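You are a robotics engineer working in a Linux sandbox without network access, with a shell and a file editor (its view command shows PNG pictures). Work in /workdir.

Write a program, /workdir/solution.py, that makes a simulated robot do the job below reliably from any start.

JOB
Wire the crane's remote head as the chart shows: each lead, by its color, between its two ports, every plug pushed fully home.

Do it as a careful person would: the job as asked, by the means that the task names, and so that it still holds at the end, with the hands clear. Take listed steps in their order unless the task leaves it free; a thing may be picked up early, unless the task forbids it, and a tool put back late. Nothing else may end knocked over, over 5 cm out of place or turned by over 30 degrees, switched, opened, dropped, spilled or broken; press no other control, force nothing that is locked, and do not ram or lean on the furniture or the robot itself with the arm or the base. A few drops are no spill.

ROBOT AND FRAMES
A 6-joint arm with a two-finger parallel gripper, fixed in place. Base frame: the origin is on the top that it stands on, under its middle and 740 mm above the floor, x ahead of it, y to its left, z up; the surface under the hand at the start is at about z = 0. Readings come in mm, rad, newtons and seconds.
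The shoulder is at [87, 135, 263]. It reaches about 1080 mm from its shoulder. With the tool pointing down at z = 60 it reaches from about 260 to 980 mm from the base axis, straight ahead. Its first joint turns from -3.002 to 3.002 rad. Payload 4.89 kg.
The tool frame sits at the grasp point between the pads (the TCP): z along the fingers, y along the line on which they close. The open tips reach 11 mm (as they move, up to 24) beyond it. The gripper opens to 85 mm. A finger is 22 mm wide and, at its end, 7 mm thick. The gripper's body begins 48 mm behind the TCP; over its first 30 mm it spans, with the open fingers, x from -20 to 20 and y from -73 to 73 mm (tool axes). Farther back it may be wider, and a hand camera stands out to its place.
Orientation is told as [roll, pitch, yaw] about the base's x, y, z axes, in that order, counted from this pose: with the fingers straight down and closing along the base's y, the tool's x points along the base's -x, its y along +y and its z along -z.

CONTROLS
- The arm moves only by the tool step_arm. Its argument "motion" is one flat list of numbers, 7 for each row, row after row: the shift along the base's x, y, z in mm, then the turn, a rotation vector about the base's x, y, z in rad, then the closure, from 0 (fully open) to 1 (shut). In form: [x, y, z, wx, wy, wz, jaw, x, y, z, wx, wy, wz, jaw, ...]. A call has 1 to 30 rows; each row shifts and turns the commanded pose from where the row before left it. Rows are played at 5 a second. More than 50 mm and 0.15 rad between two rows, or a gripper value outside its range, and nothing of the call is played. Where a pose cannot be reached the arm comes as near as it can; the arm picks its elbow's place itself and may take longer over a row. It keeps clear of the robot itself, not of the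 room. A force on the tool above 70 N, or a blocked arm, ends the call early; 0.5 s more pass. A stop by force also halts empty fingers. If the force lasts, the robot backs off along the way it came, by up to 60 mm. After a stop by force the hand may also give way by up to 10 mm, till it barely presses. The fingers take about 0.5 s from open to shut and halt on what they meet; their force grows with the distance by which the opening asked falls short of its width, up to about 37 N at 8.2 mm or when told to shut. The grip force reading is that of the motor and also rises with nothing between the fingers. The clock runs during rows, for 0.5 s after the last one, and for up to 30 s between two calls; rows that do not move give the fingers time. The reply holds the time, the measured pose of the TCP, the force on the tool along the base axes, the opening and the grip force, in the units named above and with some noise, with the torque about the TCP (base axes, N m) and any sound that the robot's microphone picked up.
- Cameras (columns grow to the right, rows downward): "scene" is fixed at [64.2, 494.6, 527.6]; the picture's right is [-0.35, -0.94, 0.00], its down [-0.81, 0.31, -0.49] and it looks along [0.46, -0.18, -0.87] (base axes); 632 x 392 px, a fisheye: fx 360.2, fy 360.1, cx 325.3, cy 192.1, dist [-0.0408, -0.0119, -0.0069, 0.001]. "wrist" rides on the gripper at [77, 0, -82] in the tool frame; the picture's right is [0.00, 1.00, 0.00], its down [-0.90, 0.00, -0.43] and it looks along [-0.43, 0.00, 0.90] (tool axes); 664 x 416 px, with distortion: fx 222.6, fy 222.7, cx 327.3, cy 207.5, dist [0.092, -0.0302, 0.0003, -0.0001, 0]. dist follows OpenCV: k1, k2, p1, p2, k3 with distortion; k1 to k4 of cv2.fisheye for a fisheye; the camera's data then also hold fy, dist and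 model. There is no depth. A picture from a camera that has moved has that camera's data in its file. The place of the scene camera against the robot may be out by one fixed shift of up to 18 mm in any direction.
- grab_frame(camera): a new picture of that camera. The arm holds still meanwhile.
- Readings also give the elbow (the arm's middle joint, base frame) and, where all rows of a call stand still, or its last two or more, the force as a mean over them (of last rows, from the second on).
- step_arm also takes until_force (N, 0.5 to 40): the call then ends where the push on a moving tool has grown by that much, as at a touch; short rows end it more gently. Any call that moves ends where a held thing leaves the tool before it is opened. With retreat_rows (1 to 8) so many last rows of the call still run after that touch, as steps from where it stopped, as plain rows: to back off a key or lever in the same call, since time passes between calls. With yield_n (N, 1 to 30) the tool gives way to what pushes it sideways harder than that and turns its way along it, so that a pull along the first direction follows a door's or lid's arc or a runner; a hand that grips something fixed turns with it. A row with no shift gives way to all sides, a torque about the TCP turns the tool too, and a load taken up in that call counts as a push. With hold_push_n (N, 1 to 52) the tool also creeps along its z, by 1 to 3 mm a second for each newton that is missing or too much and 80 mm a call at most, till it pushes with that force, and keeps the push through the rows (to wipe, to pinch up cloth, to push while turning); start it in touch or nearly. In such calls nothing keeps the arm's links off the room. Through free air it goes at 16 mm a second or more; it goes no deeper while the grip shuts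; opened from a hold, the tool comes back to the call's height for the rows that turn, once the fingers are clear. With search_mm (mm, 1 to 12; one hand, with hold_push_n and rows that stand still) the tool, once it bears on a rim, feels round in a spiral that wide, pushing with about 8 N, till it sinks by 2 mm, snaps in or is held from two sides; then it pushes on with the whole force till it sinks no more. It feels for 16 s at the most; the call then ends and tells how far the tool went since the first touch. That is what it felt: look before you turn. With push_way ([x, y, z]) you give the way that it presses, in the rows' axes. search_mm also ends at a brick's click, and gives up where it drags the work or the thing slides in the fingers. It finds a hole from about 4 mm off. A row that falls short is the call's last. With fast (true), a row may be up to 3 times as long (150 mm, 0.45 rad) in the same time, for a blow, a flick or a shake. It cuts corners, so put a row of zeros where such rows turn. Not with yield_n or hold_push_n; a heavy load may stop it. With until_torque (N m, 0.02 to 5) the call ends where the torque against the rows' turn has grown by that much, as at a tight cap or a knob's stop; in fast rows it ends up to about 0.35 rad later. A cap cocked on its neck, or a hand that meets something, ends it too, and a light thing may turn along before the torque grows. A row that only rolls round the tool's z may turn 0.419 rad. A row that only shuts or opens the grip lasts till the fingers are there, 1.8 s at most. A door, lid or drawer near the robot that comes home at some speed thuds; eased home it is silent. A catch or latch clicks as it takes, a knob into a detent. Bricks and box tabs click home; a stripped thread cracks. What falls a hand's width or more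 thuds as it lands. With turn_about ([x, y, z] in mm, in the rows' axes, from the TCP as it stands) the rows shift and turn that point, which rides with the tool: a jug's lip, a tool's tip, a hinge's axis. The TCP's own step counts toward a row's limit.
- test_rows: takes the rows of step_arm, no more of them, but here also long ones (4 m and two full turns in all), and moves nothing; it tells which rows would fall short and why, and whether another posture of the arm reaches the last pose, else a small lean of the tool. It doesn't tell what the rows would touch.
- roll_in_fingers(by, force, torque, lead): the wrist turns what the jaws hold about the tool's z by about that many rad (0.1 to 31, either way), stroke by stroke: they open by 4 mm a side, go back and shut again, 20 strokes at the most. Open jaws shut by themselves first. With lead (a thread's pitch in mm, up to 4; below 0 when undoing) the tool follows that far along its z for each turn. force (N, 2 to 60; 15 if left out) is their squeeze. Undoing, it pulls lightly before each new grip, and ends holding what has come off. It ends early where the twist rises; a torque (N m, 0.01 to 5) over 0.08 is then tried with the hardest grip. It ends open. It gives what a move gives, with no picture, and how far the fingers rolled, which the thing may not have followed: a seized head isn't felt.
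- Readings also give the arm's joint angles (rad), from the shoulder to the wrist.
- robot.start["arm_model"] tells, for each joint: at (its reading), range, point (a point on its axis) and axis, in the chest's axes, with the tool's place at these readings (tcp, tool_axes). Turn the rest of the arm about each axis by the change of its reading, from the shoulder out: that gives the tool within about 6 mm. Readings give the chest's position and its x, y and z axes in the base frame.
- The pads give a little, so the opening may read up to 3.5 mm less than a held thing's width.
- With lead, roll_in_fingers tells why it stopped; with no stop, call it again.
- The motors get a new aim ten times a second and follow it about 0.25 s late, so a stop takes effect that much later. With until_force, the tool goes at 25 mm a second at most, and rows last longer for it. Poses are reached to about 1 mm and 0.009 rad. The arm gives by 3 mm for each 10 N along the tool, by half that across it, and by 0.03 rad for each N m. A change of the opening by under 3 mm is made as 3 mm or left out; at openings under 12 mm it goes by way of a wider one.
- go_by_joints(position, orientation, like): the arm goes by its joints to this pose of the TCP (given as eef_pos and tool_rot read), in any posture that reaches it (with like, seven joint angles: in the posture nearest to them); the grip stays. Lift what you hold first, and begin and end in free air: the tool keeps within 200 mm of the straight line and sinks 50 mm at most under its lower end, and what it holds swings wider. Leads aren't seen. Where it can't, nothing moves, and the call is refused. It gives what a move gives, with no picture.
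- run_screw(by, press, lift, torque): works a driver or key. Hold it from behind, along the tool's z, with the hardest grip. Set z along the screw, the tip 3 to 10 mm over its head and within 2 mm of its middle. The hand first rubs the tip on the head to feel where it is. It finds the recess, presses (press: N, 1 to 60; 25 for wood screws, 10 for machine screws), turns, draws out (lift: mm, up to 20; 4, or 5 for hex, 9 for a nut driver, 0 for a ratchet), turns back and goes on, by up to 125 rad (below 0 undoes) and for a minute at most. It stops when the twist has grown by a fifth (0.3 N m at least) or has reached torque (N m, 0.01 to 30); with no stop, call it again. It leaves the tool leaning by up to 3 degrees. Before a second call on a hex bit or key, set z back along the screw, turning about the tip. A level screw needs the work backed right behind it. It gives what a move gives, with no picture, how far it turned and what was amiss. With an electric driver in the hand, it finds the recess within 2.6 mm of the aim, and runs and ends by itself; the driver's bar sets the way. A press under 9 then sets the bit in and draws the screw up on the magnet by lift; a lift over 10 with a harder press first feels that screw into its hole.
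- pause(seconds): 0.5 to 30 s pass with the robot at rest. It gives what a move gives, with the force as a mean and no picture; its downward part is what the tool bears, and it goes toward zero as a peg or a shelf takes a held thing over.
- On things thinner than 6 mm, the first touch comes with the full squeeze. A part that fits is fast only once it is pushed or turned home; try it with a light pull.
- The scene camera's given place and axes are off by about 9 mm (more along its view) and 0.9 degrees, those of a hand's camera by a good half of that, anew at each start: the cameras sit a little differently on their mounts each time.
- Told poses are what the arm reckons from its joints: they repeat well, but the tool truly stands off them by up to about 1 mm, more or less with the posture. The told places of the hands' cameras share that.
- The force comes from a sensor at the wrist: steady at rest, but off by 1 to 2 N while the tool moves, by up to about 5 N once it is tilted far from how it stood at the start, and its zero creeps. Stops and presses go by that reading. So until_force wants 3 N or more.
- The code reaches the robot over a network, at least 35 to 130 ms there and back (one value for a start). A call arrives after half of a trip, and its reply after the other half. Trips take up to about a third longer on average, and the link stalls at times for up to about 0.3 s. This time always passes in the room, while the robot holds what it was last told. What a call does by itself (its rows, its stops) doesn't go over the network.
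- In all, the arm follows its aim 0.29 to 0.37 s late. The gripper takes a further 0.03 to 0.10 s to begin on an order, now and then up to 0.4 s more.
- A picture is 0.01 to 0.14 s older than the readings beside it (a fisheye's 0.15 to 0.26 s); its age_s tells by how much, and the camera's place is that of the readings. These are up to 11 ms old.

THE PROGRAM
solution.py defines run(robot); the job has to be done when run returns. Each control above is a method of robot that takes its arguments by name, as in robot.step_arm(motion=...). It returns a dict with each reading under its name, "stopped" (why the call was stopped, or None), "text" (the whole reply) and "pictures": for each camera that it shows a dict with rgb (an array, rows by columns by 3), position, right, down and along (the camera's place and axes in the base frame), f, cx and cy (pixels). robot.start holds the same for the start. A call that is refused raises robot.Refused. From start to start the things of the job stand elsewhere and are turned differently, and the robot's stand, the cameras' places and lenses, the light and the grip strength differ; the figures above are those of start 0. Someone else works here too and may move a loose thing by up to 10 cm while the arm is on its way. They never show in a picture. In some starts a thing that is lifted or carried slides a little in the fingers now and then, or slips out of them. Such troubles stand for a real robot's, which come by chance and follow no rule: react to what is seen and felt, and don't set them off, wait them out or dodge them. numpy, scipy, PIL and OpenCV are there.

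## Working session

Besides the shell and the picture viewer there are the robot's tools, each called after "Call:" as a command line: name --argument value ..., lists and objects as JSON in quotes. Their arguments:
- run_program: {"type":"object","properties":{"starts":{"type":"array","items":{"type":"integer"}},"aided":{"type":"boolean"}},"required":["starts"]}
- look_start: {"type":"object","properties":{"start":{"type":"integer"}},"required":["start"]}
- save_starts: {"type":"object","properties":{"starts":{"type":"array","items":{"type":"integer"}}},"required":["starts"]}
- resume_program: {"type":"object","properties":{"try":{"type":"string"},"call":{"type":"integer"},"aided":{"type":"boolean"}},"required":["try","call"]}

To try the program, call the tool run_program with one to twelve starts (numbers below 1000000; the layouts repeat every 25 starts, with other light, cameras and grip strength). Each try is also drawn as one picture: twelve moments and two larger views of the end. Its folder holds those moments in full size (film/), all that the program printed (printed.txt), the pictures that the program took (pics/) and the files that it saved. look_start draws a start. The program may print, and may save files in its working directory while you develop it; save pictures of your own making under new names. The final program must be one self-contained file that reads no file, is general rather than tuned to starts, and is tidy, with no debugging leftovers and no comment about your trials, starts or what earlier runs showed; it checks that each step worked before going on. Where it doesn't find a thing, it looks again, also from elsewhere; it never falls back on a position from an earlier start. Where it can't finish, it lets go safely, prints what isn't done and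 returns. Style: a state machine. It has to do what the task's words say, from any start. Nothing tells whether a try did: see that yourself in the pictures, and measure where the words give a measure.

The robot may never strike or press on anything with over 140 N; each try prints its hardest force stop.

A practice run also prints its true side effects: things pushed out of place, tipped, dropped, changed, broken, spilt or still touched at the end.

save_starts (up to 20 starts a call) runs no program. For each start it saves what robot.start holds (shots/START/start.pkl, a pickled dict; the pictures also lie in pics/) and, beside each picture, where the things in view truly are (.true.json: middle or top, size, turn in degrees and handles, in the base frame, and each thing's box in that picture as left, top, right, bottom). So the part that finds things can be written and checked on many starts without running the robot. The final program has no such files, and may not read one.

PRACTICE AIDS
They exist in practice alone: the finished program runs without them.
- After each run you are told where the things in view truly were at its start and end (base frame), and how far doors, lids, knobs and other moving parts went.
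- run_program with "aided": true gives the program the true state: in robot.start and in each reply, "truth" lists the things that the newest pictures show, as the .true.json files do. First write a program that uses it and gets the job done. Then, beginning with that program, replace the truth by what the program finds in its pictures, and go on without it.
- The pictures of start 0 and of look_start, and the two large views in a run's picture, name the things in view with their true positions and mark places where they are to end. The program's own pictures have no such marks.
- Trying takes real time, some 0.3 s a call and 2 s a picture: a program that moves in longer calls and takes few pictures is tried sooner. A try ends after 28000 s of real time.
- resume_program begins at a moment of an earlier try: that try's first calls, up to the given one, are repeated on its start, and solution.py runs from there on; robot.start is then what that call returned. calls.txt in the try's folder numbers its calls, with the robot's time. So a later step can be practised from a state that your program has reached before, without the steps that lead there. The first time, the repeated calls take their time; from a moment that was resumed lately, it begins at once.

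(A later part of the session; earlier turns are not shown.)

```bash
cd /workdir && ls dev && wc -l dev/p*.py && cat dev/p7_job.py
```

```text
__pycache__
drive.py
lib.py
p1_base.py
p2_arm.py
p3_rig.py
p4_ports.py
p5_plugs.py
p6_hand.py
p7_job.py
xa.py
xb.py
xt.py
xu.py
  111 dev/p1_base.py
  127 dev/p2_arm.py
   67 dev/p3_rig.py
  105 dev/p4_ports.py
  337 dev/p5_plugs.py
  208 dev/p6_hand.py
  838 dev/p7_job.py
 1793 total


# ---------------------------------------------------------------- the job

LOOKOUTS = [  # two rounds of place, yaw and lean
    [((520, 0, 520), 70, 0), ((520, 0, 520), 0, 10), ((520, 0, 520), -80, 25), ((450, -30, 520), -120, 25)],
    [((450, -450, 520), -100, 10), ((620, -200, 520), -40, 0), ((650, 300, 520), 0, 0), ((480, 420, 520), 30, 10)]]
ROW_VIEWS = [(70, 140, 140, 0, 50), (-110, 140, 140, 0, 50), (-290, 140, 140, 0, 50)]  # u, v, z, turn and lean
PORT_VIEWS = [(-270, 70, 110, -35, 45), (-230, 70, 110, 40, 45), (-200, 130, 120, 85, 5), (-110, 45, 125, 0, 10),
              (-40, 130, 120, -85, 5), (10, 70, 110, -40, 45), (20, 70, 110, 35, 45)]
PLUG_VIEWS = [(30, 62, -15), (30, -62, -15), (-75, 0, 0)]  # ahead of the plug, beside it, and lean
LEAD_VIEWS = [(0, 0), (0, 70), (70, 30), (-70, 30)]  # u and v from its middle
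MAIN_SPOTS = [(-290, 130), (-110, 150), (70, 130)]
MORE_SPOTS = [(-200, 300), (0, 300), (-430, 130), (210, 130), (-400, 300), (160, 300)]
ORDER = ("red", "white", "green", "blue")
MOST_TRIES, MOST_CLEARINGS, MOST_REGRASPS, MOST_TROUBLES = 30, 6, 3, 6
PLUGGING_FOULING, CABLE_FOULING, MOVING_FOULING = 160.0, 500.0, 1500.0  # the most, in cubic mm
SURE_MATCH, LEAST_MATCH = 0.68, 0.5
LEAST_RIG_SCORE = 0.25
CARRY_HEIGHT, HANGING_HEIGHT, LANE_LENGTH = 68.0, 400.0, 280.0
LEAD_SPAN, DRAWN_SPAN = 490.0, 340.0
SEATED_BLUR = 50.0  # seen from above, a seated plug passes for a loose one up to this far from it
BROAD_GRIP = 27.0  # N, on the broad white plug while it is pushed in
ASTRIDE_OPENING = 12.5
MOST_PULL, LIGHT_PULL = 6.0, 3.5  # N, on a lead while it is carried and to straighten it
SLACK = 10.0  # given to a lead that has come taut
TIPPING_ROLL = np.radians(55)
GIVE = 2.7  # N for each mm that the arm and the pads give under a push
PUSH_DEPTH = 11.0  # the arm must be able to aim this far past the touch
SQUEEZE, SQUEEZE_TRAVEL = 4.5, 8.2  # N for each mm that the fingers are asked past a thing, up to that many mm


class State(Enum):
    FIND_DEVICES = auto()
    MEASURE_PORTS = auto()
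    SURVEY = auto()
    CHOOSE = auto()
    INSPECT = auto()
    FIND_CABLE = auto()
    GRASP = auto()
    TIP = auto()
    PARK = auto()
    CARRY = auto()
    INSERT = auto()
    PUT_DOWN = auto()
    PUT_BACK = auto()
    CHECK_PORT = auto()
    PRESS_HOME = auto()
    CHECK_ALL = auto()
    RECOVER = auto()
    FINISH = auto()
    END = auto()


def among(plug, others):
    return any(other.colour == plug.colour and np.linalg.norm(plug.centre - other.centre) < 12 for other in others)


class Job:
    """The state machine: each state is the method of its name, which gives the next state."""

    def __init__(self, robot):
        self.arm = Arm(robot)
        self.rig = None
        self.seated = set()
        self.tries, self.misses = Counter(), Counter()
        self.overviews, self.surveys, self.close_ups, self.spots = [], [], [], []
        self.found = {}  # what may be plugs, by colour and number of surveys
        self.mistaken, self.awkward = [], []  # what was no plug, and plugs that can't be plugged in as they lie
        self.snagged = set()  # leads that caught, stay twisted or are missed: taken elsewhere and lifted clear
        self.plug = self.port = None  # with no port, the plug is only moved aside
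        self.seen = self.chosen = self.held = None
        self.overhead = False

    def step(self, state):
        try:
            return getattr(self, state.name.lower())()
        except (self.arm.robot.Refused, ValueError, cv2.error) as trouble:
            print(f"{state.name} failed: {trouble}")
            self.tries["troubles"] += 1
            return State.RECOVER if self.tries["troubles"] <= MOST_TROUBLES else State.END

    # ---- getting about

    @property
    def outward(self):
        return heading(self.rig.inward + np.pi)

    def travel(self, place, angles, **options):
        """Goes to a pose, by way of open air where the straight way comes near the devices; False if it can't."""
        arm, rig = self.arm, self.rig
        opening = max(arm.opening, FULL_OPENING * (1 - arm.closure))
        ends = [np.r_[arm.aim, arm.angles], np.r_[place, np.pad(angles, (0, 3 - len(angles)))]]
        rooms = [clearance(rig, end[:3], end[3:], opening) for end in ends]
        if rooms[1] < min(-5, rooms[0]):
            return False
        for distance in (0, 60, 100, 140, 190, 260):
            vias = [end + np.r_[max(0, distance - rig.local(end[:3])[1]) * self.outward, 0, 0, 0] for end in ends]
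            way = [ends[0], *vias, ends[1]]
            poses = np.concatenate([np.linspace(one, other, 12) for one, other in zip(way, way[1:])])
            if all(clearance(rig, pose[:3], pose[3:], opening) > min(8.5, *rooms) - 0.5 for pose in poses):
                break
        return all(arm.move(goal[:3], goal[3:], **options) for before, goal in zip(way, way[1:])
                   if np.abs(goal - before).max() > 1e-6)

    def survey_from(self, eye, yaw, lean):
        """Takes a picture from as near that place as the hand can safely go."""
        angles = (self.arm.yaw_near(yaw, eye) if abs(yaw - self.arm.free_yaw(eye)) > WRIST_RANGE else yaw, lean)
        place = within_reach(eye - turned(*angles) @ TOOL_DOWN @ CAMERA_PLACE, angles)
        place[2] = max(place[2], 70)
        self.arm.closure = 0.0
        for _ in range(80):
            if clearance(self.rig, place, angles, FULL_OPENING) > 10:
                break
            place = place + 3 * self.outward + 3 * UP * (place[2] < DEVICE_TOP + 25)
        self.travel(place, angles)
        return Survey(self.arm.look(), self.rig)

    def survey_over(self, u, v, height=260):
        eye = self.rig.point(u, v, height)
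        return self.survey_from(eye, self.arm.yaw_near(self.rig.inward + np.pi, eye), np.radians(-15))

    def survey_round(self, point, yaw):
        """Looks at a point from three sides, and again with the hand turned round if the arm can't get to them."""
        self.close_ups = []
        for way in (yaw, yaw + np.pi):
            self.close_ups += [self.survey_from(point + turned(way) @ [ahead, side, 160], way, np.radians(lean))
                               for ahead, side, lean in PLUG_VIEWS]
            if show_depth(self.close_ups):
                break

    def rise(self, height=110.0):
        if self.arm.place[2] < height - 2:
            self.arm.shift((height - self.arm.place[2]) * UP, step=20)

    # ---- the devices

    def find_devices(self):
        """Looks round from high up, then makes sure of the row from in front of it."""
        arm = self.arm
        self.rig = None
        self.tries["devices"] += 1
        if self.tries["devices"] > 4:
            return State.FINISH
        self.rise(520)
        for place, yaw, lean in LOOKOUTS[1 - self.tries["devices"] % 2]:
            arm.move(place, np.radians([yaw, lean]))
            self.overviews.append(arm.look())
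        rig, score = find_rig(self.overviews[-8:])
        for _ in range(3):
            if score < LEAST_RIG_SCORE:
                break
            views = []
            for place in (rig.point(-160, 220, 480), rig.point(20, 200, 460)):
                angles = (arm.yaw_near(rig.inward, place), np.radians(15))
                arm.move(within_reach(place, angles), angles)
                views.append(arm.look())
            guess, (rig, score) = rig, find_rig(views)
            if score > LEAST_RIG_SCORE and np.linalg.norm(rig.origin - guess.origin) < 80:
                self.rig = rig
                return State.MEASURE_PORTS
        return State.FIND_DEVICES

    def measure_ports(self):
        arm, views = self.arm, []
        for poses, margins in ((ROW_VIEWS, (40, 12)), (PORT_VIEWS, (10, 4))):
            for u, v, z, turn, lean in poses:
                place = self.rig.point(u, v, z)
                arm.move(place, (arm.yaw_near(self.rig.inward, place) + np.radians(turn), np.radians(lean)))
                views.append(arm.look())
            for margin in margins:
                self.rig, seen = fit_rig(views, self.rig, arm.mount, margin)
            if len(set(seen)) < 5:
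                arm.mount[:] = 0
                arm.move(arm.aim + 100 * self.outward, (arm.angles[0], 0.0))
                return State.FIND_DEVICES
        return State.SURVEY

    def is_seated(self, port, survey):
        found = refine(seated_plug(self.rig, port), [survey], (3, 3, 0, 0.05, 0))
        u, v, _ = self.rig.local(found.centre)
        return found.match > LEAST_MATCH and abs(u - port.u) < 6 and -10 < v - BODY_LENGTH / 2 < 5

    def looks_seated(self, port):
        """Looks down along the front at the port, a little from the side."""
        return self.is_seated(port, self.survey_over(port.u + 70 * np.sign(-110 - port.u), 25, 200))

    def check_port(self):
        if self.looks_seated(self.port) or self.feels_home(self.port):
            self.seated.add(self.port)
        return State.SURVEY

    def check_all(self):
        """Looks at each port that was filled, and feels for any plug that doesn't show in it."""
        self.arm.heard.discard("pop")
        self.seated = {port for port in PORTS
                       if port in self.seated and (self.looks_seated(port) or self.feels_home(port))}
        return State.SURVEY if self.unfinished() else State.FINISH

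    # ---- choosing a plug

    def open_ports(self, colour):
        return [port for port in PORTS if port.colour == colour and port not in self.seated]

    def anchors(self, colour):
        return [seated_plug(self.rig, port).centre for port in self.seated if port.colour == colour]

    def unfinished(self):
        return [colour for colour in ORDER if self.open_ports(colour) and self.tries[colour] < MOST_TRIES]

    def loose_plugs(self, colour, least=LEAST_MATCH):
        """The lead's plugs that lie on the table, the one nearest to the row first."""
        key = colour, len(self.surveys)
        if key not in self.found:
            self.found[key] = find_plugs(colour, self.surveys, self.rig)
        plugs = [plug for plug in self.found[key] if plug.match > least and not among(plug, self.mistaken)
                 and all(SEATED_BLUR < np.linalg.norm(plug.centre - anchor) < LEAD_SPAN
                         for anchor in self.anchors(colour))]
        return sorted(plugs[:len(self.open_ports(colour))], key=lambda plug: self.rig.local(plug.centre)[1])

    def mates(self, plug):
        """The plug at the lead's other end, if it is loose and seen."""
        return [other for other in self.loose_plugs(plug.colour) if not among(other, [plug])]

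    def in_way_of(self, colour):
        """The loose plugs of other leads that lie in this lead's bend, or where its loop will come to lie."""
        return [plug for other in self.unfinished() if other != colour for plug in self.loose_plugs(other)
                if in_loop(self.rig, colour, plug.centre) or in_bight(self.loose_plugs(colour), plug.centre)]

    def survey(self):
        if "pop" in self.arm.heard:
            return State.CHECK_ALL
        if not self.unfinished():
            return State.PRESS_HOME
        u = self.rig.local(self.arm.place)[0]
        self.surveys = [self.survey_over(*spot) for spot in (MAIN_SPOTS if u < -110 else MAIN_SPOTS[::-1])]
        self.found, self.spots, self.awkward = {}, list(MORE_SPOTS), []
        return State.CHOOSE

    def search(self, colour):
        """Looks from more and more places, until the lead's loose plugs are found; gives those not awkward."""
        ports = self.open_ports(colour)
        self.spots.sort(key=lambda spot: -abs(spot[0] - ports[0].u))
        while len(self.loose_plugs(colour, SURE_MATCH)) < len(ports) and self.spots:
            self.surveys.append(self.survey_over(*self.spots.pop()))
        return [plug for plug in self.loose_plugs(colour) if not among(plug, self.awkward)]

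    def choose(self):
        """Picks the next plug. A lead once begun is finished, as two half-plugged leads wind round each other."""
        begun = [colour for colour in self.unfinished() if self.anchors(colour)]
        colours = sorted(begun or self.unfinished(), key=lambda colour: len(self.in_way_of(colour)))
        self.port, self.overhead = None, False
        for colour in colours:
            plugs = self.search(colour)
            if begun and colour in self.snagged:
                self.snagged.remove(colour)
                self.plug = self.likely_stretch(colour)
                return State.FIND_CABLE
            if plugs and self.in_way_of(colour) and self.tries["clearing", colour] < MOST_CLEARINGS:
                self.tries["clearing", colour] += 1
                return self.clear_away(self.in_way_of(colour)[0])
            if plugs:
                return self.aim_for_port(*self.first_end(plugs))
        return self.stir(colours)

    def clear_away(self, plug):
        """Sets out to park the whole lead of a plug that is in the way, or else to move it a little."""
        plugs = self.search(plug.colour)
        self.overhead = bool(plugs and not self.anchors(plug.colour))
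        self.plug = self.first_end(plugs)[0] if self.overhead else plug
        return State.INSPECT if plugs else State.FIND_CABLE

    def stir(self, colours):
        """With no plug ready to go in: moves an awkward one, or draws a hidden one out by its cable."""
        missing = [colour for colour in colours if not self.loose_plugs(colour)]
        filled = {port for colour in missing for port in self.open_ports(colour) if self.feels_home(port)}
        self.seated |= filled
        options = self.awkward[::-1] + [self.likely_stretch(colour) for colour in missing if not filled]
        if not options:
            return State.SURVEY
        self.plug = options[self.tries["moves"] % len(options)]
        self.tries.update(["moves", ("moves", self.plug.colour)])
        if isinstance(self.plug, Stretch):
            self.mistaken = []
            return State.FIND_CABLE
        return State.INSPECT if self.tries["moves", self.plug.colour] % 3 else State.FIND_CABLE

    def likely_stretch(self, colour):
        """Where to look for a lead's cable: out from its seated plug, or else along the row; elsewhere each time."""
        count = self.tries["cable", colour]
        places = [anchor + (80 + 60 * (count % 3)) * self.outward for anchor in self.anchors(colour)]
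        places = places or [self.rig.point(*spot) for spot in MAIN_SPOTS + MORE_SPOTS]
        return Stretch(colour, places[count % len(places)], 0.0)

    def is_hooked(self, inner, outer):
        """Whether a lead runs round another one so that only a lift by its outer plug draws it free."""
        u, v, _ = self.rig.local(np.mean([plug.centre - 65 * heading(plug.yaw) for plug in (inner, outer)], 0))
< truncated lines 321-565 >
...n_out(self, angles, bend):
        """A clear spot for the held plug, a little to one side and so far from its mate that the lead lies open."""
        anchor = self.anchors(self.plug.colour)[0] * [1, 1, 0]
        area = np.stack(np.meshgrid(*[np.arange(-36, 37, 3)] * 2, [3]), -1).reshape(-1, 3)
        turns = np.radians(np.arange(-40, 41, 10))

        def spot(turn):
            return anchor + DRAWN_SPAN * heading(self.rig.inward + np.pi + turn - bend * np.radians(10))

        return spot(min(turns, key=lambda turn: covered(spot(turn) + area, self.surveys).sum() + 40 * abs(turn)
                        + self.strain(self.resting_place(spot(turn), angles), angles)))

    def draw_taut(self):
        """Straightens a begun lead by a light pull away from its seated plug."""
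        arm, held, anchor = self.arm, self.held, self.anchors(self.plug.colour)[0]
        yaw = held.yaw + self.swing() + self.loop_side() * np.pi

        def pose(turn, span):
            place = anchor + span * heading(self.rig.inward + np.pi + turn) + 50 * UP
            return place, self.laying_angles(yaw + turn, held.roll)

        turn = min(np.radians(np.arange(-50, 51, 10)), key=lambda turn: self.strain(*pose(turn, LEAD_SPAN))
                   + 40 * abs(turn) + 100 * abs(self.laying_angles(yaw + turn, 0.0)[0] - yaw - turn))
        arm.shift(55 * UP, step=6)
        if self.travel(*pose(turn, DRAWN_SPAN), step=10, until_force=MOST_PULL):
            arm.move(*pose(turn, LEAD_SPAN), step=1.5, until_force=LIGHT_PULL)
            arm.move(*pose(turn, DRAWN_SPAN), step=15)

    def tip(self):
        """Rolls a plug that lay on its side onto a face.

        A lead that stands up in an arch rolls its plug back. So a begun one is drawn out, straightened if need be
        and bent to either side in turn, and a loose one is soon laid out anew, by either end in turn.
        """
        side, colour = self.loop_side(), self.plug.colour
        count = self.tries["tips", colour, side]
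        self.tries["tips", colour, side] += 1
        bend = (side or 1) * (-1) ** count
        way = -bend * (-1) ** (count // 2 * abs(side)) * np.sign(np.cos(self.held.yaw - self.plug.yaw))
        if side and count % 3 == 1:
            self.draw_taut()
        elif not side and count % 4:
            if not self.lay_out(way * TIPPING_ROLL, (60, 75)):
                return State.PUT_BACK
            if count % 4 == 2:
                self.snagged.add(colour)
            return self.slide_off()
        yaw = self.held.yaw + (self.swing() + side * np.pi - bend * np.pi / 4) * abs(side)
        for turn, roll in product((0.0, -0.6 * side or 0.6), (way * TIPPING_ROLL, -way * TIPPING_ROLL)):
            angles = self.laying_angles(yaw + turn, roll)
            spot = self.drawn_out(angles, bend) if side else self.clear_spot(angles)
            if not self.strain(self.resting_place(spot, angles), angles):
                self.misses[self.chosen.kind] -= 1
                self.lay(spot, angles, 55)
                return self.slide_off()
        return State.PUT_DOWN

    def slide_off(self):
        """Lets go of a tipped plug, drawing the slanted fingers back along themselves."""
        self.arm.set_opening(self.arm.opening + 8)
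        self.arm.shift(35 * self.arm.axes[:, 2], step=5)
        return self.let_go()

    def let_go(self):
        self.arm.set_opening(self.chosen.opening)
        self.rise()
        return State.SURVEY

    # ---- lifting a lead clear

    def lane(self, end, angles, yaw):
        """Where to dangle a lead so as to pay it out along yaw toward end, and what speaks against that place."""
        wanted = np.r_[end[:2], HANGING_HEIGHT] - LANE_LENGTH * heading(yaw)
        area = np.stack(np.meshgrid(*[np.arange(-80, 81, 4)] * 2, [3 - HANGING_HEIGHT]), -1).reshape(-1, 3)
        place = within_reach(wanted, angles)
        return place, 4 * np.linalg.norm(place - wanted) + 0.2 * covered(place + area, self.surveys).sum()

    def way_overhead(self, end, angles, yaw, bulge=0.0):
        """Poses that lift the whole lead clear of the others and pay it out along yaw toward end."""
        u, v, _ = self.rig.local(self.arm.aim)
        top, hanging = self.rig.point(u, max(v, 160), HANGING_HEIGHT), self.lane(end, angles, yaw)[0]
        return [(within_reach(top, self.arm.angles), self.arm.angles), (hanging, angles),
                (within_reach((hanging + end) / 2 + 50 * UP + bulge * self.outward, angles), angles)]

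    def draw_along(self, way):
        """Carries the plug through the poses; False if it slips out or its lead snags."""
        self.snagged.discard(self.plug.colour)
        for pose in way:
            arrived = self.travel(*pose, step=20, until_force=MOST_PULL)
            if self.arm.opening < min(self.plug.section) - 2:
                return False
            if not arrived:
                self.snagged.add(self.plug.colour)
                return False
        return True

    def parking_pose(self, spot, yaw, roll):
        """The hand's pose that lays the held plug on a spot, pointing along yaw."""
        angles = (self.arm.yaw_near(yaw + self.held.yaw - self.plug.yaw, spot), self.held.lean, roll)
        return self.resting_place(spot, angles), angles

    def parking_drawback(self, spot, yaw, roll):
        place, angles = self.parking_pose(spot, yaw, roll)
        hanging, drawback = self.lane(place, angles, yaw)
        strip = np.stack(np.meshgrid(np.arange(-200, 45, 4), np.arange(-36, 37, 4), [3]), -1).reshape(-1, 3)
        u, v, _ = self.rig.local(np.array([spot, hanging])).T
        home = np.mean([port.u for port in self.open_ports(self.plug.colour)])
        return (drawback + 0.5 * covered(spot + strip @ turned(yaw).T, self.surveys).sum()
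                + self.strain(place, angles) + 15 * abs(angles[0] - self.arm.angles[0])
                + 500 * (abs(angles[0] - self.arm.free_yaw(spot)) > WRIST_RANGE - 0.5)
                + np.sum(3 * np.maximum(0, abs(v - 310) - 25) + 0.3 * abs(u - home)))

    def lay_out(self, roll, slants):
        """Lifts the held lead clear and lays it beyond where the loops will lie; False if it slips out or snags.

        The plug comes to point away from the row by one of the slants, in degrees.
        """
        arm, rig = self.arm, self.rig
        options = [(rig.point(u, v), rig.inward + way * np.radians(slant)) for u, v, way, slant
                   in product(range(-450, 151, 50), (270, 310, 350), (-1, 1), slants)]
        spot, yaw = min(options, key=lambda option: self.parking_drawback(*option, roll))
        place, angles = self.parking_pose(spot, yaw, roll)
        self.misses[self.chosen.kind] -= 1
        arm.shift((CARRY_HEIGHT - self.plug.centre[2]) * UP, step=15)
        if not self.draw_along(self.way_overhead(place, angles, yaw, 110) + [(place + 25 * UP, angles)]):
            return False
        arm.move(place, step=4, until_force=6)
        return True

    def park(self):
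        """Takes the held lead out of the others' way and lays it along the row."""
        return self.let_go() if self.lay_out(self.held.roll, (75, 90, 105)) else State.PUT_BACK

    # ---- plugging in

    def holding_pose(self, hold, gap, height=PORT_HEIGHT):
        """The hand's pose that brings a plug, held so, before its port, gap short of home."""
        centre = seated_plug(self.rig, self.port, gap).centre + (height - PORT_HEIGHT) * UP
        angles = (hold.yaw + self.swing(), hold.lean, hold.roll)
        return centre - turned(*angles) @ hold.offset, angles

    def gap(self):
        """How far the held plug is from home."""
        return self.rig.local(self.held_centre())[1] - BODY_LENGTH / 2

    def carry(self):
        arm, colour = self.arm, self.plug.colour
        arm.shift((CARRY_HEIGHT - self.plug.centre[2]) * UP, step=15)
        way = [self.holding_pose(self.held, 70, CARRY_HEIGHT),
               self.holding_pose(self.held, NOSES[colour][0] + 14, PORT_HEIGHT + 14)]
        if self.overhead:
            yaw = min(self.rig.inward + np.radians(np.arange(-60, 61, 10)),
                      key=lambda yaw: 60 * abs(yaw - self.rig.inward) + self.lane(*way[0], yaw)[1])
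            way = self.way_overhead(*way[0], yaw) + way
        if not self.draw_along(way):
            return State.PUT_BACK
        return State.INSERT if self.holds() and not self.needs_regrasp() else State.PUT_DOWN

    def needs_regrasp(self):
        """A broad plug that was taken aslant would wedge, so it is laid before its port and taken anew."""
        return self.plug.colour == "white" and self.chosen.roll != 0 and self.tries["laid", "white"] < MOST_REGRASPS

    def at_rim(self):
        return self.gap() > NOSES[self.port.colour][0] - 2.8

    def nudge(self, rest):
        """Goes a short step toward the port; gives the push, counted from the force at rest."""
        self.arm.play([np.r_[-2.5 * self.outward, 0, 0, 0], np.zeros(6), np.zeros(6)])
        return (self.arm.force - rest) @ self.outward

    @property
    def snapped(self):
        return "snap" in self.arm.heard

    def grip_to_push(self):
        excess = self.arm.reading["grip_force"] - BROAD_GRIP
        if self.plug.colour == "white" and excess > 0:
            self.arm.set_opening(self.plug.section[0] - SQUEEZE_TRAVEL + excess / SQUEEZE)

    def push_home(self, rest):
        """Pushes on in short steps till the plug has snapped in and is home, or is stopped before."""
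        for _ in range(14):
            before = self.gap()
            push = self.nudge(rest)
            on_rim = before - self.gap() < 0.55 and self.at_rim()
            if push > 19 or push > 9 and (self.snapped or on_rim) or self.gap() < -3:
                break

    def press(self, rows, force, **options):
        """Plays rows under a steady push toward the port."""
        arm = self.arm
        arm.play(rows, hold_push_n=force, push_way=(-self.outward).tolist(), **options)
        arm.aim, arm.aim_axes, arm.angles = arm.place, arm.axes, arm.measured_angles()

    def rock(self):
        """Rocks a wedged plug up and down about its tip, pushing all the while."""
        self.arm.set_opening(0)
        for way in (1, -1, -1, 1) * 3:
            if self.snapped or self.gap() < -7:
                break
            tip = self.held_centre() - (BODY_LENGTH / 2 + NOSES[self.port.colour][0]) * self.outward
            rows = [np.r_[0, 0, 0, way * np.radians(2) * heading(self.rig.angle)]] * 4
            self.press(rows, 18, turn_about=(tip - self.arm.place).tolist())
        if self.snapped:
            self.press(np.zeros((3, 6)), 15)

    def insert(self):
        """Pushes the plug in; feels round for the hole if it meets the rim, and rocks it if it wedges."""
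        arm, gap = self.arm, NOSES[self.port.colour][0] + 4
        arm.move(*self.holding_pose(self.held, gap), step=10)
        arm.shift(seated_plug(self.rig, self.port, gap).centre - self.held_centre())
        self.grip_to_push()
        arm.heard.discard("snap")
        rest = arm.force
        self.push_home(rest)
        if not self.snapped and self.at_rim():
            arm.move(arm.place + self.outward)
            self.press(np.zeros((3, 6)), 10, search_mm=5)
            if not self.snapped:
                self.push_home(rest)
        if not self.snapped and not self.at_rim():
            self.rock()
        if not self.snapped:
            arm.move(arm.place + 25 * self.outward, step=6)
            return State.PUT_DOWN
        self.misses[self.chosen.kind] -= 1
        self.release(rest)
        return State.CHECK_PORT

    def release(self, rest):
        """Eases the push on a seated plug, opens the fingers and lifts the hand."""
        arm = self.arm
        arm.shift(self.outward * max(0.0, (arm.force - rest) @ self.outward - 3) / GIVE)
        arm.set_opening(arm.opening + 14)
        self.rise()

    def pushing_grasp(self, port):
        """Where the hand pushes a seated plug from, leaning as little as the arm's reach allows; None if it can't.

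        The broad plug is pushed by its shoulders, with the fingers astride its cable, and the others in a grip.
        """
        plug = seated_plug(self.rig, port)
        back, play = ((BODY_LENGTH + FINGER_WIDTH) / 2 + 5, 5.0) if port.colour == "white" else (4.0, 0.0)
        for lean in np.radians([0, 10, 20]):
            grasp = Grasp(plug, self.arm.yaw_near(plug.yaw, plug.centre), lean, 0.0, back, 3.0, plug.section[0] + 14)
            if self.arm.reaches((grasp.place + 50 * UP, grasp.angles), (grasp.place, grasp.angles),
                                (grasp.place - (play + PUSH_DEPTH) * self.outward, grasp.angles)):
                return grasp
        return None

    def feels_home(self, port):
        """Pushes the port's plug to a firm stop; where the fingers can't get there, it looks."""
        arm, grasp, broad = self.arm, self.pushing_grasp(port), port.colour == "white"
        if grasp:
            arm.closure = 1 - grasp.opening / FULL_OPENING
        if not (grasp and self.travel(grasp.place + 50 * UP, grasp.angles)
                and arm.move(grasp.place, step=8, until_force=5)):
            self.rise()
            return self.looks_seated(port)
        rest = arm.force
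        arm.set_opening(ASTRIDE_OPENING if broad else 0)
        firm = (broad or arm.opening > grasp.plug.section[0] - 2.5) and any(self.nudge(rest) > 17 for _ in range(8))
        self.release(rest)
        return firm

    def press_home(self):
        """Pushes each seated plug once more, as the work on the others may have drawn it back a little."""
        self.seated = {port for port in PORTS if port in self.seated and self.feels_home(port)}
        return State.CHECK_ALL

    # ---- ending

    def recover(self):
        """After a state has failed: sets down what the fingers hold and takes the job up again."""
        arm = self.arm
        arm.aim, arm.aim_axes, arm.angles = arm.place, arm.axes, arm.measured_angles()
        if arm.reading["grip_force"] > 10 and self.held:
            arm.move(self.resting_place(self.held_centre(), arm.angles), step=4, until_force=6)
            self.let_go()
        if self.tries["troubles"] >= MOST_TROUBLES:
            return State.FINISH
        return State.SURVEY if self.surveys else State.FIND_DEVICES

    def finish(self):
        self.arm.set_opening(FULL_OPENING)
        if self.rig:
            u, v, z = self.rig.local(self.arm.place)
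            self.arm.move(self.rig.point(u, max(v, 180), max(z, 220)), (self.arm.angles[0], 0.0))
        return State.END


def run(robot):
    job, state = Job(robot), State.FIND_DEVICES
    while state is not State.END:
        state = job.step(state)
    missing = [f"{port.colour} plug in {port}" for port in PORTS if port not in job.seated]
    print("Not done: " + ", ".join(missing) if missing else "All eight plugs are home.")
```

```bash
cd /workdir && cat dev/p1*.py dev/p2*.py
```

```text
"""Wires the crane's remote head: four leads, eight plugs, each pushed home in its port.

Lengths are in mm and angles in rad. The rig frame has its origin on the table under the middle
of the controller's front, u along the row of devices toward the battery, v out of the fronts.
"""
from collections import Counter
from dataclasses import dataclass, replace
from enum import Enum, auto
from functools import cache
from itertools import product

import cv2
import numpy as np
from scipy.ndimage import distance_transform_edt
from scipy.optimize import least_squares
from scipy.spatial.transform import Rotation

UP = np.array([0.0, 0.0, 1.0])
TOOL_DOWN = np.diag([-1.0, 1.0, -1.0])
FULL_OPENING = 85.0
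SHOULDER = np.array([60.0, 0.0, 263.0])
UPPER_ARM, FOREARM, WRIST_OFFSET = 425.0, 392.0, 134.0
CAMERA_PLACE = np.array([77.0, 0.0, -82.0])
CAMERA_AXES = np.array([[0.0, -0.9026, -0.4305], [1.0, 0.0, 0.0], [0.0, -0.4305, 0.9026]])


def wrap(angle):
    return (angle + np.pi) % (2 * np.pi) - np.pi


def heading(angle):
    return np.array([np.cos(angle), np.sin(angle), 0.0])


def turned(yaw, lean=0.0, roll=0.0):
    """Axes whose x points along yaw, raised by lean, and rolled about itself."""
    return Rotation.from_euler("ZYX", [yaw, -lean, roll]).as_matrix()


def ramp(value, low, high):
    return np.clip((value - low) / (high - low), 0.0, 1.0)


def finger_reach(opening):
    """How far the fingertips stand beyond the TCP."""
    return np.interp(opening, [0, 20, 40, 60, 75, 85], [24.0, 23.9, 22.6, 19.5, 15.2, 11.0])


# ---------------------------------------------------------------- camera


class View:
    """A wrist picture with the camera's pose, reckoned from the tool and the mount's error."""

    def __init__(self, picture, tcp, opening, mount):
        self.rgb = picture["rgb"]
        self.tcp = np.array(tcp, float)
        self.opening = opening
        self.mount = mount
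        told = np.array([picture["right"], picture["down"], picture["along"]]).T
        self.tool = Rotation.from_matrix(told @ CAMERA_AXES.T).as_matrix()
        self.focal = np.array([picture["f"], picture["fy"]])
        self.middle = np.array([picture["cx"], picture["cy"]])
        self.dist = np.array(picture["dist"], float)

    @property
    def place(self):
        return self.tcp + self.tool @ (CAMERA_PLACE + self.mount[:3])

    @property
    def camera_axes(self):
        return CAMERA_AXES @ cv2.Rodrigues(self.mount[3:])[0]

    def project_tool(self, points):
        """Pixels of points in the tool frame; those outside the lens's field go to (-99, -99)."""
        local = (points - CAMERA_PLACE - self.mount[:3]) @ self.camera_axes
        depth = np.maximum(local[..., 2], 1e-3)
        x, y = local[..., 0] / depth, local[..., 1] / depth
        square = x * x + y * y
        k1, k2, p1, p2, k3 = self.dist
        gain = 1 + square * (k1 + square * (k2 + square * k3))
        pixels = np.stack([x * gain + 2 * p1 * x * y + p2 * (square + 2 * x * x),
                           y * gain + 2 * p2 * x * y + p1 * (square + 2 * y * y)], -1)
        return np.where((square < 3.0)[..., None], pixels * self.focal + self.middle, -99.0)

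    def project(self, points):
        return self.project_tool((points - self.tcp) @ self.tool)

    def rays(self, pixels):
        """Directions in the base frame of a grid of pixels."""
        lens = np.array([[self.focal[0], 0, self.middle[0]], [0, self.focal[1], self.middle[1]], [0, 0, 1]])
        flat = cv2.undistortPoints(np.float64(pixels).reshape(-1, 1, 2), lens, self.dist).reshape(pixels.shape)
        return np.concatenate([flat, np.ones_like(flat[..., :1])], -1) @ (self.tool @ self.camera_axes).T

    def clear(self):
        """1 where the picture shows the room, 0 where the gripper may be in the way."""
        mask = np.ones(self.rgb.shape[:2], np.float32)
        outline = np.array([[-5, -6], [22, -6], [38, 10], [66, 48], [104, 56], [170, 84], [340, 165], [340, 250],
                            [self.opening / 2.5 - 14, 250], [-6, 55]])
        for side in (-1, 1):
            tip = self.project_tool(np.array([11, side * self.opening / 2, finger_reach(self.opening)]))
            cv2.fillPoly(mask, [np.int32(tip + outline * [side, 1])], 0)
        mask[-40:] = 0
        return mask


def sample(image, pixels, border=0.0):
    """The image's values at a row or a grid of pixels, interpolated."""
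    grid = np.float32(pixels).reshape(-1, pixels.shape[-2], 2)
    values = cv2.remap(image, grid, None, cv2.INTER_LINEAR, borderValue=(border,) * 3)
    return values.reshape(pixels.shape[:-1] + image.shape[2:])


# ---------------------------------------------------------------- arm


class Arm:
    """Moves the tool by place and (yaw, lean, roll), with the yaw counted without wrapping."""

    def __init__(self, robot):
        self.robot = robot
        self.reading = robot.start
        self.mount = np.zeros(6)
        self.closure = 1 - self.opening / FULL_OPENING
        self.aim = self.place
        self.aim_axes = self.axes
        self.angles = self.measured_angles()
        self.heard = set()  # a plug snaps as it goes home and pops as it comes out

    @property
    def place(self):
        return np.array(self.reading["eef_pos"], float)

    @property
    def axes(self):
        return Rotation.from_euler("xyz", self.reading["tool_rot"]).as_matrix()

    @property
    def opening(self):
        return self.reading["grip_width"]

    @property
    def force(self):
        return np.array(self.reading["contact_force"], float)

    def measured_angles(self):
        first, *_, last = self.reading["joint angles"]
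        yaw, dip, roll = Rotation.from_matrix(self.axes).as_euler("ZYX")
        return np.array([first - last + wrap(yaw - first + last), -dip, roll])

    @staticmethod
    def free_yaw(place):
        """The yaw at which the last joint is in the middle of its range, with the tool at place."""
        x, y, _ = place - SHOULDER
        return np.arctan2(y, x) - np.arcsin(min(1.0, WRIST_OFFSET / np.hypot(x, y)))

    @staticmethod
    def yaw_near(yaw, place):
        middle = Arm.free_yaw(place)
        return middle + wrap(yaw - middle)

    def motion(self, rows):
        return np.c_[rows, np.full(len(rows), np.clip(self.closure, 0, 1))].ravel().tolist()

    def play(self, rows, **options):
        """Plays rows of shift and turn, and keeps track of the commanded pose; False if they were cut short."""
        rows = np.array(rows, float).reshape(-1, 6)
        self.reading = self.robot.step_arm(motion=self.motion(rows), **options)
        self.heard.update(filter(self.tells, ("snap", "pop")))
        begin = self.aim
        for row in rows:
            self.aim = self.aim + row[:3]
            self.aim_axes = Rotation.from_rotvec(row[3:]).as_matrix() @ self.aim_axes
        stopped = self.reading["stopped"] or "out of reach" * self.tells("out of reach")
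        way = self.aim - begin
        if "row's line" in stopped and way.any():
            self.aim = begin + way * np.dot(self.place - begin, way) / np.dot(way, way)
        lag = self.place - self.aim
        twist = Rotation.from_matrix(self.axes @ self.aim_axes.T).as_rotvec()
        share = 0.0
        if way.any() and np.linalg.norm(self.force) < 3:
            share = 0.25 if np.linalg.norm(lag) < 4 else 1.0
        if stopped and ("row's line" not in stopped or np.linalg.norm(lag) > 3 or rows[:, 3:].any()):
            share = 1.0
        self.aim = self.aim + share * lag
        self.aim_axes = Rotation.from_rotvec(share * twist).as_matrix() @ self.aim_axes
        return not stopped

    def tells(self, words):
        return words in self.reading["text"]

    @staticmethod
    def waypoints(start, goal, step, turn):
        """Poses (place and angles in one row) that lead evenly from start to goal."""
        way = goal - start
        count = int(max(np.linalg.norm(way[:3]) / step, np.abs(way[3:]).sum() / turn)) + 1
        return np.linspace(start, goal, count + 1)[1:]

    def rows_through(self, poses, most_turn):
        rows, at, axes = [], self.aim, self.aim_axes
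        for pose in poses:
            spin = Rotation.from_matrix(turned(*pose[3:]) @ axes.T).as_rotvec()
            spin *= min(1.0, most_turn / max(np.linalg.norm(spin), 1e-9))
            rows.append(np.r_[pose[:3] - at, spin])
            at, axes = pose[:3], Rotation.from_rotvec(spin).as_matrix() @ axes
        return rows

    def reaches(self, *poses):
        """Whether the arm could go through these pairs of place and angles."""
        stops = [np.r_[self.aim, self.angles]] + [np.concatenate(pose) for pose in poses]
        poses = np.concatenate([self.waypoints(start, goal, 400, 0.7) for start, goal in zip(stops, stops[1:])])
        return "fall short" not in self.robot.test_rows(motion=self.motion(self.rows_through(poses, 1.0)))["text"]

    def move(self, place, angles=None, step=40.0, turn=0.13, **options):
        """Goes straight to a pose; False if the move was cut short.

        A long turn that heeds the force is made in parts, since the sensor's zero shifts with it.
        """
        angles = self.angles if angles is None else np.pad(np.float64(angles), (0, 3 - len(angles)))
        poses = self.waypoints(np.r_[self.aim, self.angles], np.r_[place, angles], step, turn)
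        count = 6 if "until_force" in options and np.abs(angles - self.angles).sum() > 0.8 else 28
        for done in range(0, len(poses), count):
            if not self.play(self.rows_through(poses[done:done + count], 0.149) + [np.zeros(6)], **options):
                self.angles = self.measured_angles()
                return False
        self.angles = angles
        return True

    def shift(self, offset, **options):
        return self.move(self.aim + offset, **options)

    def set_opening(self, opening):
        self.closure = 1 - opening / FULL_OPENING
        self.play(np.zeros((2, 6)))

    def look(self):
        picture = self.robot.grab_frame(camera="wrist")["pictures"]["wrist"]
        return View(picture, self.place, self.opening, self.mount)
```

```bash
cd /workdir && cat dev/p3*.py dev/p4*.py; cat tmp/w2.py; cat tmp/rp.py; cat tmp/ed.py; cat tmp/build.sh
```

```text
# ---------------------------------------------------------------- the row of devices

DEVICE_TOP = 76.0
DEVICE_DEPTH = 118.0
SCREW_TABS = np.array([165.0, 0.0, -215.0, -390.0])


@dataclass
class Rig:
    origin: np.ndarray
    angle: float

    def point(self, u, v, z=0.0):
        u, v, z = (np.asarray(a, float)[..., None] for a in np.broadcast_arrays(u, v, z))
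        return self.origin + u * heading(self.angle) + v * heading(self.angle + np.pi / 2) + z * UP

    def local(self, points):
        return (points - self.origin) @ turned(self.angle)

    @property
    def inward(self):
        """The yaw of a plug that points into a port."""
        return self.angle - np.pi / 2


def tints(rgb):
    """How red, green, blue and yellow each pixel is, whatever its brightness."""
    red, green, blue = cv2.split(cv2.GaussianBlur(np.float32(rgb), (0, 0), 0.6))
    total = red + green + blue + 20
    return {"red": (red - np.maximum(green, blue)) / total,
            "green": (green - np.maximum(red, blue)) / total,
            "blue": (blue - (2 * red + green) / 3) / total,
            "yellow": (np.minimum(red, green) - blue) / total}


def find_rig(views):
    """Finds the footprints of the red battery and the blue controller; gives the rig and how well it fits."""
    cell, reach = 5.0, 50
    x, y = np.meshgrid(np.arange(-400, 1150, cell), np.arange(-1150, 1150, cell))
    grid = np.stack([x, y, np.zeros_like(x)], -1)
    layers = {"red": [], "blue": []}
    for view in views:
        tint, clear = tints(view.rgb), view.clear()
        foot, top = (view.project(grid + height * UP) for height in (6, DEVICE_TOP - 4))
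        for name, levels in (("red", (0.08, 0.14)), ("blue", (0.015, 0.05))):
            coloured = ramp(tint[name], *levels) * clear
            table = ramp(tint["yellow"], 0.04, 0.08) * clear * (1 - coloured)
            layers[name].append(sample(coloured, top) * (1 - sample(table, foot)))
    agreed = {name: np.sort(layer, 0)[-2] for name, layer in layers.items()}
    offsets = np.stack(np.meshgrid(*[np.arange(-reach, reach + 1) * cell] * 2), -1)
    best = (0.0, None)
    for angle in np.radians(np.arange(-180, 180, 4)):
        u, v = np.moveaxis(offsets @ turned(angle)[:2, :2], -1, 0)
        scores = []
        for name, middle, half in (("red", 140, 42), ("blue", -25, 89)):
            outside = np.maximum(np.abs(u - middle) - half, np.abs(v) - DEVICE_DEPTH / 2)
            top, rim = outside < 0, (outside >= 0) & (outside < 35)
            kernel = np.float32(top / top.sum() - rim / rim.sum())
            scores.append(cv2.filter2D(agreed[name], -1, kernel, borderType=cv2.BORDER_CONSTANT))
        score = np.minimum(*scores) + 0.5 * np.maximum(*scores) * (np.minimum(*scores) > 0.1)
        at = np.unravel_index(score.argmax(), score.shape)
        if score[at] > best[0]:
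            origin = Rig(grid[at], angle).point(-25, DEVICE_DEPTH / 2)
            best = (score[at], Rig(origin, angle))
    return best[1], best[0]


# ---------------------------------------------------------------- ports

PORT_HEIGHT = 40.0
FACE_CELL = 0.5
LABEL_RISE = 21.3
LABELS = {"OUT": (34.8, 12.2, -0.25), "POWER": (52.4, 10.4, 0.1), "PAN": (33.4, 12.2, 0.25),
          "TILT": (34.8, 12.2, -0.2), "VIDEO": (51.0, 12.2, 0.4)}  # width, height, offset along u
RIMS = {"red": (7.5, 7.5), "green": (13.5, 10.0), "blue": (13.5, 10.0), "white": (16.0, 6.5)}


@dataclass(frozen=True)
class Port:
    device: str
    label: str
    colour: str
    u: float

    def __str__(self):
        return f"{self.device} {self.label}"


# The chart: the colour of the lead that each port takes.
PORTS = [Port("battery", "OUT", "red", 165), Port("controller", "POWER", "red", 60),
         Port("controller", "PAN", "green", 0), Port("controller", "TILT", "blue", -60),
         Port("head", "PAN", "green", -155), Port("head", "TILT", "blue", -215),
         Port("head", "VIDEO", "white", -275), Port("monitor", "VIDEO", "white", -390)]


def face_grid(margin=0.0):
    """Offsets (u, z) from a port's middle that cover it and its label, as seen from the front."""
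    return np.meshgrid(np.arange(29 + margin, -29.1 - margin, -FACE_CELL),
                       np.arange(31 + margin, -10.1 - margin, -FACE_CELL))


def fine_detail(image):
    return cv2.GaussianBlur(image, (0, 0), 0.8) - cv2.GaussianBlur(image, (0, 0), 6)


@cache
def port_pattern(port):
    """What a port looks like: a bright rim round a dark hole, under its white label."""
    u, z = face_grid()
    word = np.zeros((200, 700), np.uint8)
    cv2.putText(word, port.label, (30, 150), cv2.FONT_HERSHEY_SIMPLEX, 4, 255, 17, cv2.LINE_AA)
    left, top, width, height = cv2.boundingRect(word)
    wide, high, offset = LABELS[port.label]
    pixels = np.stack([left + width * (0.5 - (u - offset) / wide),
                       top + height * (0.5 - (z - LABEL_RISE) / high)], -1)
    half = np.array(RIMS[port.colour]) / 2
    edge = np.hypot(u, z) - half[0] if port.colour == "red" else np.maximum(abs(u) - half[0], abs(z) - half[1])
    hole = 1.2 * np.exp(-(edge / 0.7) ** 2) - 0.6 * (edge < -0.5)
    return fine_detail(np.float32(sample(word, pixels) / 255 + hole))


def sight_ports(view, rig, margin):
    """Where the ports show in a view, within margin of where the rig has them: [(port, pixel)]."""
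    brightness, clear = np.log(np.float32(view.rgb[..., 1]) + 12), view.clear()
    sightings = []
    for port in PORTS:
        sight = rig.local(view.place) - [port.u, 0, PORT_HEIGHT]
        u, z = face_grid()
        cover = sample(clear, view.project(rig.point(port.u + u[::8, ::8], 0, PORT_HEIGHT + z[::8, ::8])))
        if cover.mean() < 0.97 or sight[1] / np.dot(sight, sight) < 0.0017:
            continue
        u, z = face_grid(margin)
        patch = sample(brightness, view.project(rig.point(port.u + u, 0, PORT_HEIGHT + z)), 4.0)
        scores = cv2.matchTemplate(fine_detail(patch), port_pattern(port), cv2.TM_CCOEFF_NORMED)
        row, column = np.unravel_index(scores[1:-1, 1:-1].argmax(), np.array(scores.shape) - 2)
        near = scores[row:row + 3, column:column + 3]
        if near[1, 1] == near.max() and near[1, 1] > 0.4:
            peak = [at + 1 + (line[0] - line[2]) / (2 * (line[0] - 2 * line[1] + line[2]) - 1e-9)
                    for at, line in ((column, near[1]), (row, near[:, 1]))]
            du, dz = margin - FACE_CELL * np.array(peak)
            sightings.append((port, view.project(rig.point(port.u + du, 0, PORT_HEIGHT + dz))))
    return sightings


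def fit_rig(views, rig, mount, margin):
    """Fits the rig's pose and the camera's mount (changed in place) to the ports in the views.

    Gives the rig and the ports whose sightings agree with it, one entry for each sighting.
    """
    sightings = [(view, sight_ports(view, rig, margin)) for view in views]
    sightings = [(view, seen) for view, seen in sightings if seen]
    if not sightings:
        return rig, []
    spread = np.array([4.0, 4.0, 4.0, 0.008, 0.008, 0.008])

    def misses(values):
        mount[:] = values[4:]
        trial = Rig(values[:3], values[3])
        return np.concatenate([view.project(trial.point([port.u for port, _ in seen], 0, PORT_HEIGHT))
                               - [pixel for _, pixel in seen] for view, seen in sightings])

    def residuals(values):
        return np.r_[misses(values).ravel(), 0.3 * values[4:] / spread, 0.3 * values[2] / 3]

    values = np.r_[rig.origin, rig.angle, mount]
    for scale in (margin / 2, margin / 8, 0.4):
        values = least_squares(residuals, values, loss="cauchy", f_scale=max(scale, 0.4),
                               x_scale=np.r_[4, 4, 4, 0.01, spread]).x
    ports = [port for _, seen in sightings for port, _ in seen]
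    return Rig(values[:3], values[3]), [port for port, miss in zip(ports, misses(values)) if np.hypot(*miss) < 1.2]
import sys,re; sys.path.insert(0,'/workdir')
from tmp.rp import *
np.set_printoptions(suppress=True,precision=0,linewidth=200)
S={}
for f in glob.glob('shots/*/start.pkl'):
    s=pickle.load(open(f,'rb')); S[int(f.split('/')[1])%25]=(np.round(s['eef_pos']),np.round(s['joint angles'][0],2))
print({k:(*map(int,v[0]),float(v[1])) for k,v in sorted(S.items())})
pat=re.compile(r'^(\d+) (\S*) t \S+ \d+ \{.*?\} (\[.*?\]) (\[.*?\]) F')
res={}
for d in rundirs('*'):
    if not(os.path.exists(d+'/moves.txt') and os.path.exists(d+'/cal.pkl')) or int(d.split('/')[-1][:3])<31: continue
    o,a,m=pickle.load(open(d+'/cal.pkl','rb')); rig=Rig(o,a); key=(round(np.degrees(a)/45)*45,*(np.round(rig.local(np.zeros(3))[:2]/10)*10))
    for l in open(d+'/moves.txt'):
        g=pat.match(l)
        if not g: continue
        sp=rig.local(arm_spine(np.array(eval(g[3])),Rotation.from_euler('xyz',eval(g[4])).as_matrix())); i=sp[:,1].argmin()
        res.setdefault((key,g[2] in('FIND_DEVICES',)),[]).append((sp[i,1],g[2],i,sp[i],d[-12:]))
        if 'blocked' in l: print(d[-12:],g[1],g[2],'elbow',sp[0],'w1',sp[9],'w2',sp[-2],'w3',sp[-1])
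for k,v in sorted(res.items()):
    v.sort(key=lambda t:t[0]); print(k,len(v),[(t[1],int(t[2]),t[3].round().tolist()) for t in v[:1]])
import sys,time,resource; sys.path.insert(0,'/workdir')
from dev.lib import *
def load(d):
    out=[]
    for f in sorted(glob.glob(d+'/pics/*_wrist.png'),key=lambda f:int(f.split('/')[-1].split('_')[0]))[1:]:
        p=json.load(open(f[:-4]+'.json')); p['rgb']=cv2.imread(f)[:,:,::-1].copy(); out.append(p)
    return out
def view(p,mount,op=85):
    v=View(p,[0,0,0],op,mount); v.tcp=np.array(p['position'])-v.tool@CAMERA_PLACE; return v
def calib(P):
    mount=np.zeros(6); rig,sc=find_rig([view(p,mount) for p in P[4:6]])
    V=[view(p,mount) for p in P[6:16]]
    for vs,ms in ((V[:3],(40,12)),(V,(10,4))):
        for m in ms: rig,seen=fit_rig(vs,rig,mount,m)
    return rig,mount
rss=lambda: resource.getrusage(resource.RUSAGE_SELF).ru_maxrss//1024
if __name__=='__main__':
    print(rss()); P=load('/workdir/runs/046_start310'); print(rss()); rig,mount=calib(P); print(rig,mount,rss())
    S=[Survey(view(p,mount),rig) for p in P[-15:]]; print(rss())
    print({k:(v.dtype,v.nbytes>>10) for k,v in {**S[0].strengths,'t':S[0].table,'b':S[0].bare}.items()})
    t=time.time(); f=plug_at('blue',np.array([509,-461,7.]),S[-3:]); print(f,time.time()-t,rss())
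    f=posed(f,S[-3:]); print(f,time.time()-t,rss())
    pickle.dump((rig.origin,rig.angle,mount),open('/workdir/tmp/c310.pkl','wb'))
class Ed:
    def __init__(s,f): s.f=f; s.s=open(f).read()
    def rep(s,a,b,new):
        i=s.s.index(a); j=s.s.index(b,i); s.s=s.s[:i]+new+s.s[j:]
    def sub(s,a,b):
        assert s.s.count(a)==1,(s.s.count(a),a); s.s=s.s.replace(a,b)
    def save(s): open(s.f,'w').write(s.s)
cd /workdir && cat dev/p[0-9]*.py > solution.py && python -c "import ast;ast.parse(open('solution.py').read())" && wc -l solution.py && awk 'length>120{print FILENAME": "FNR": "length}' solution.py
```

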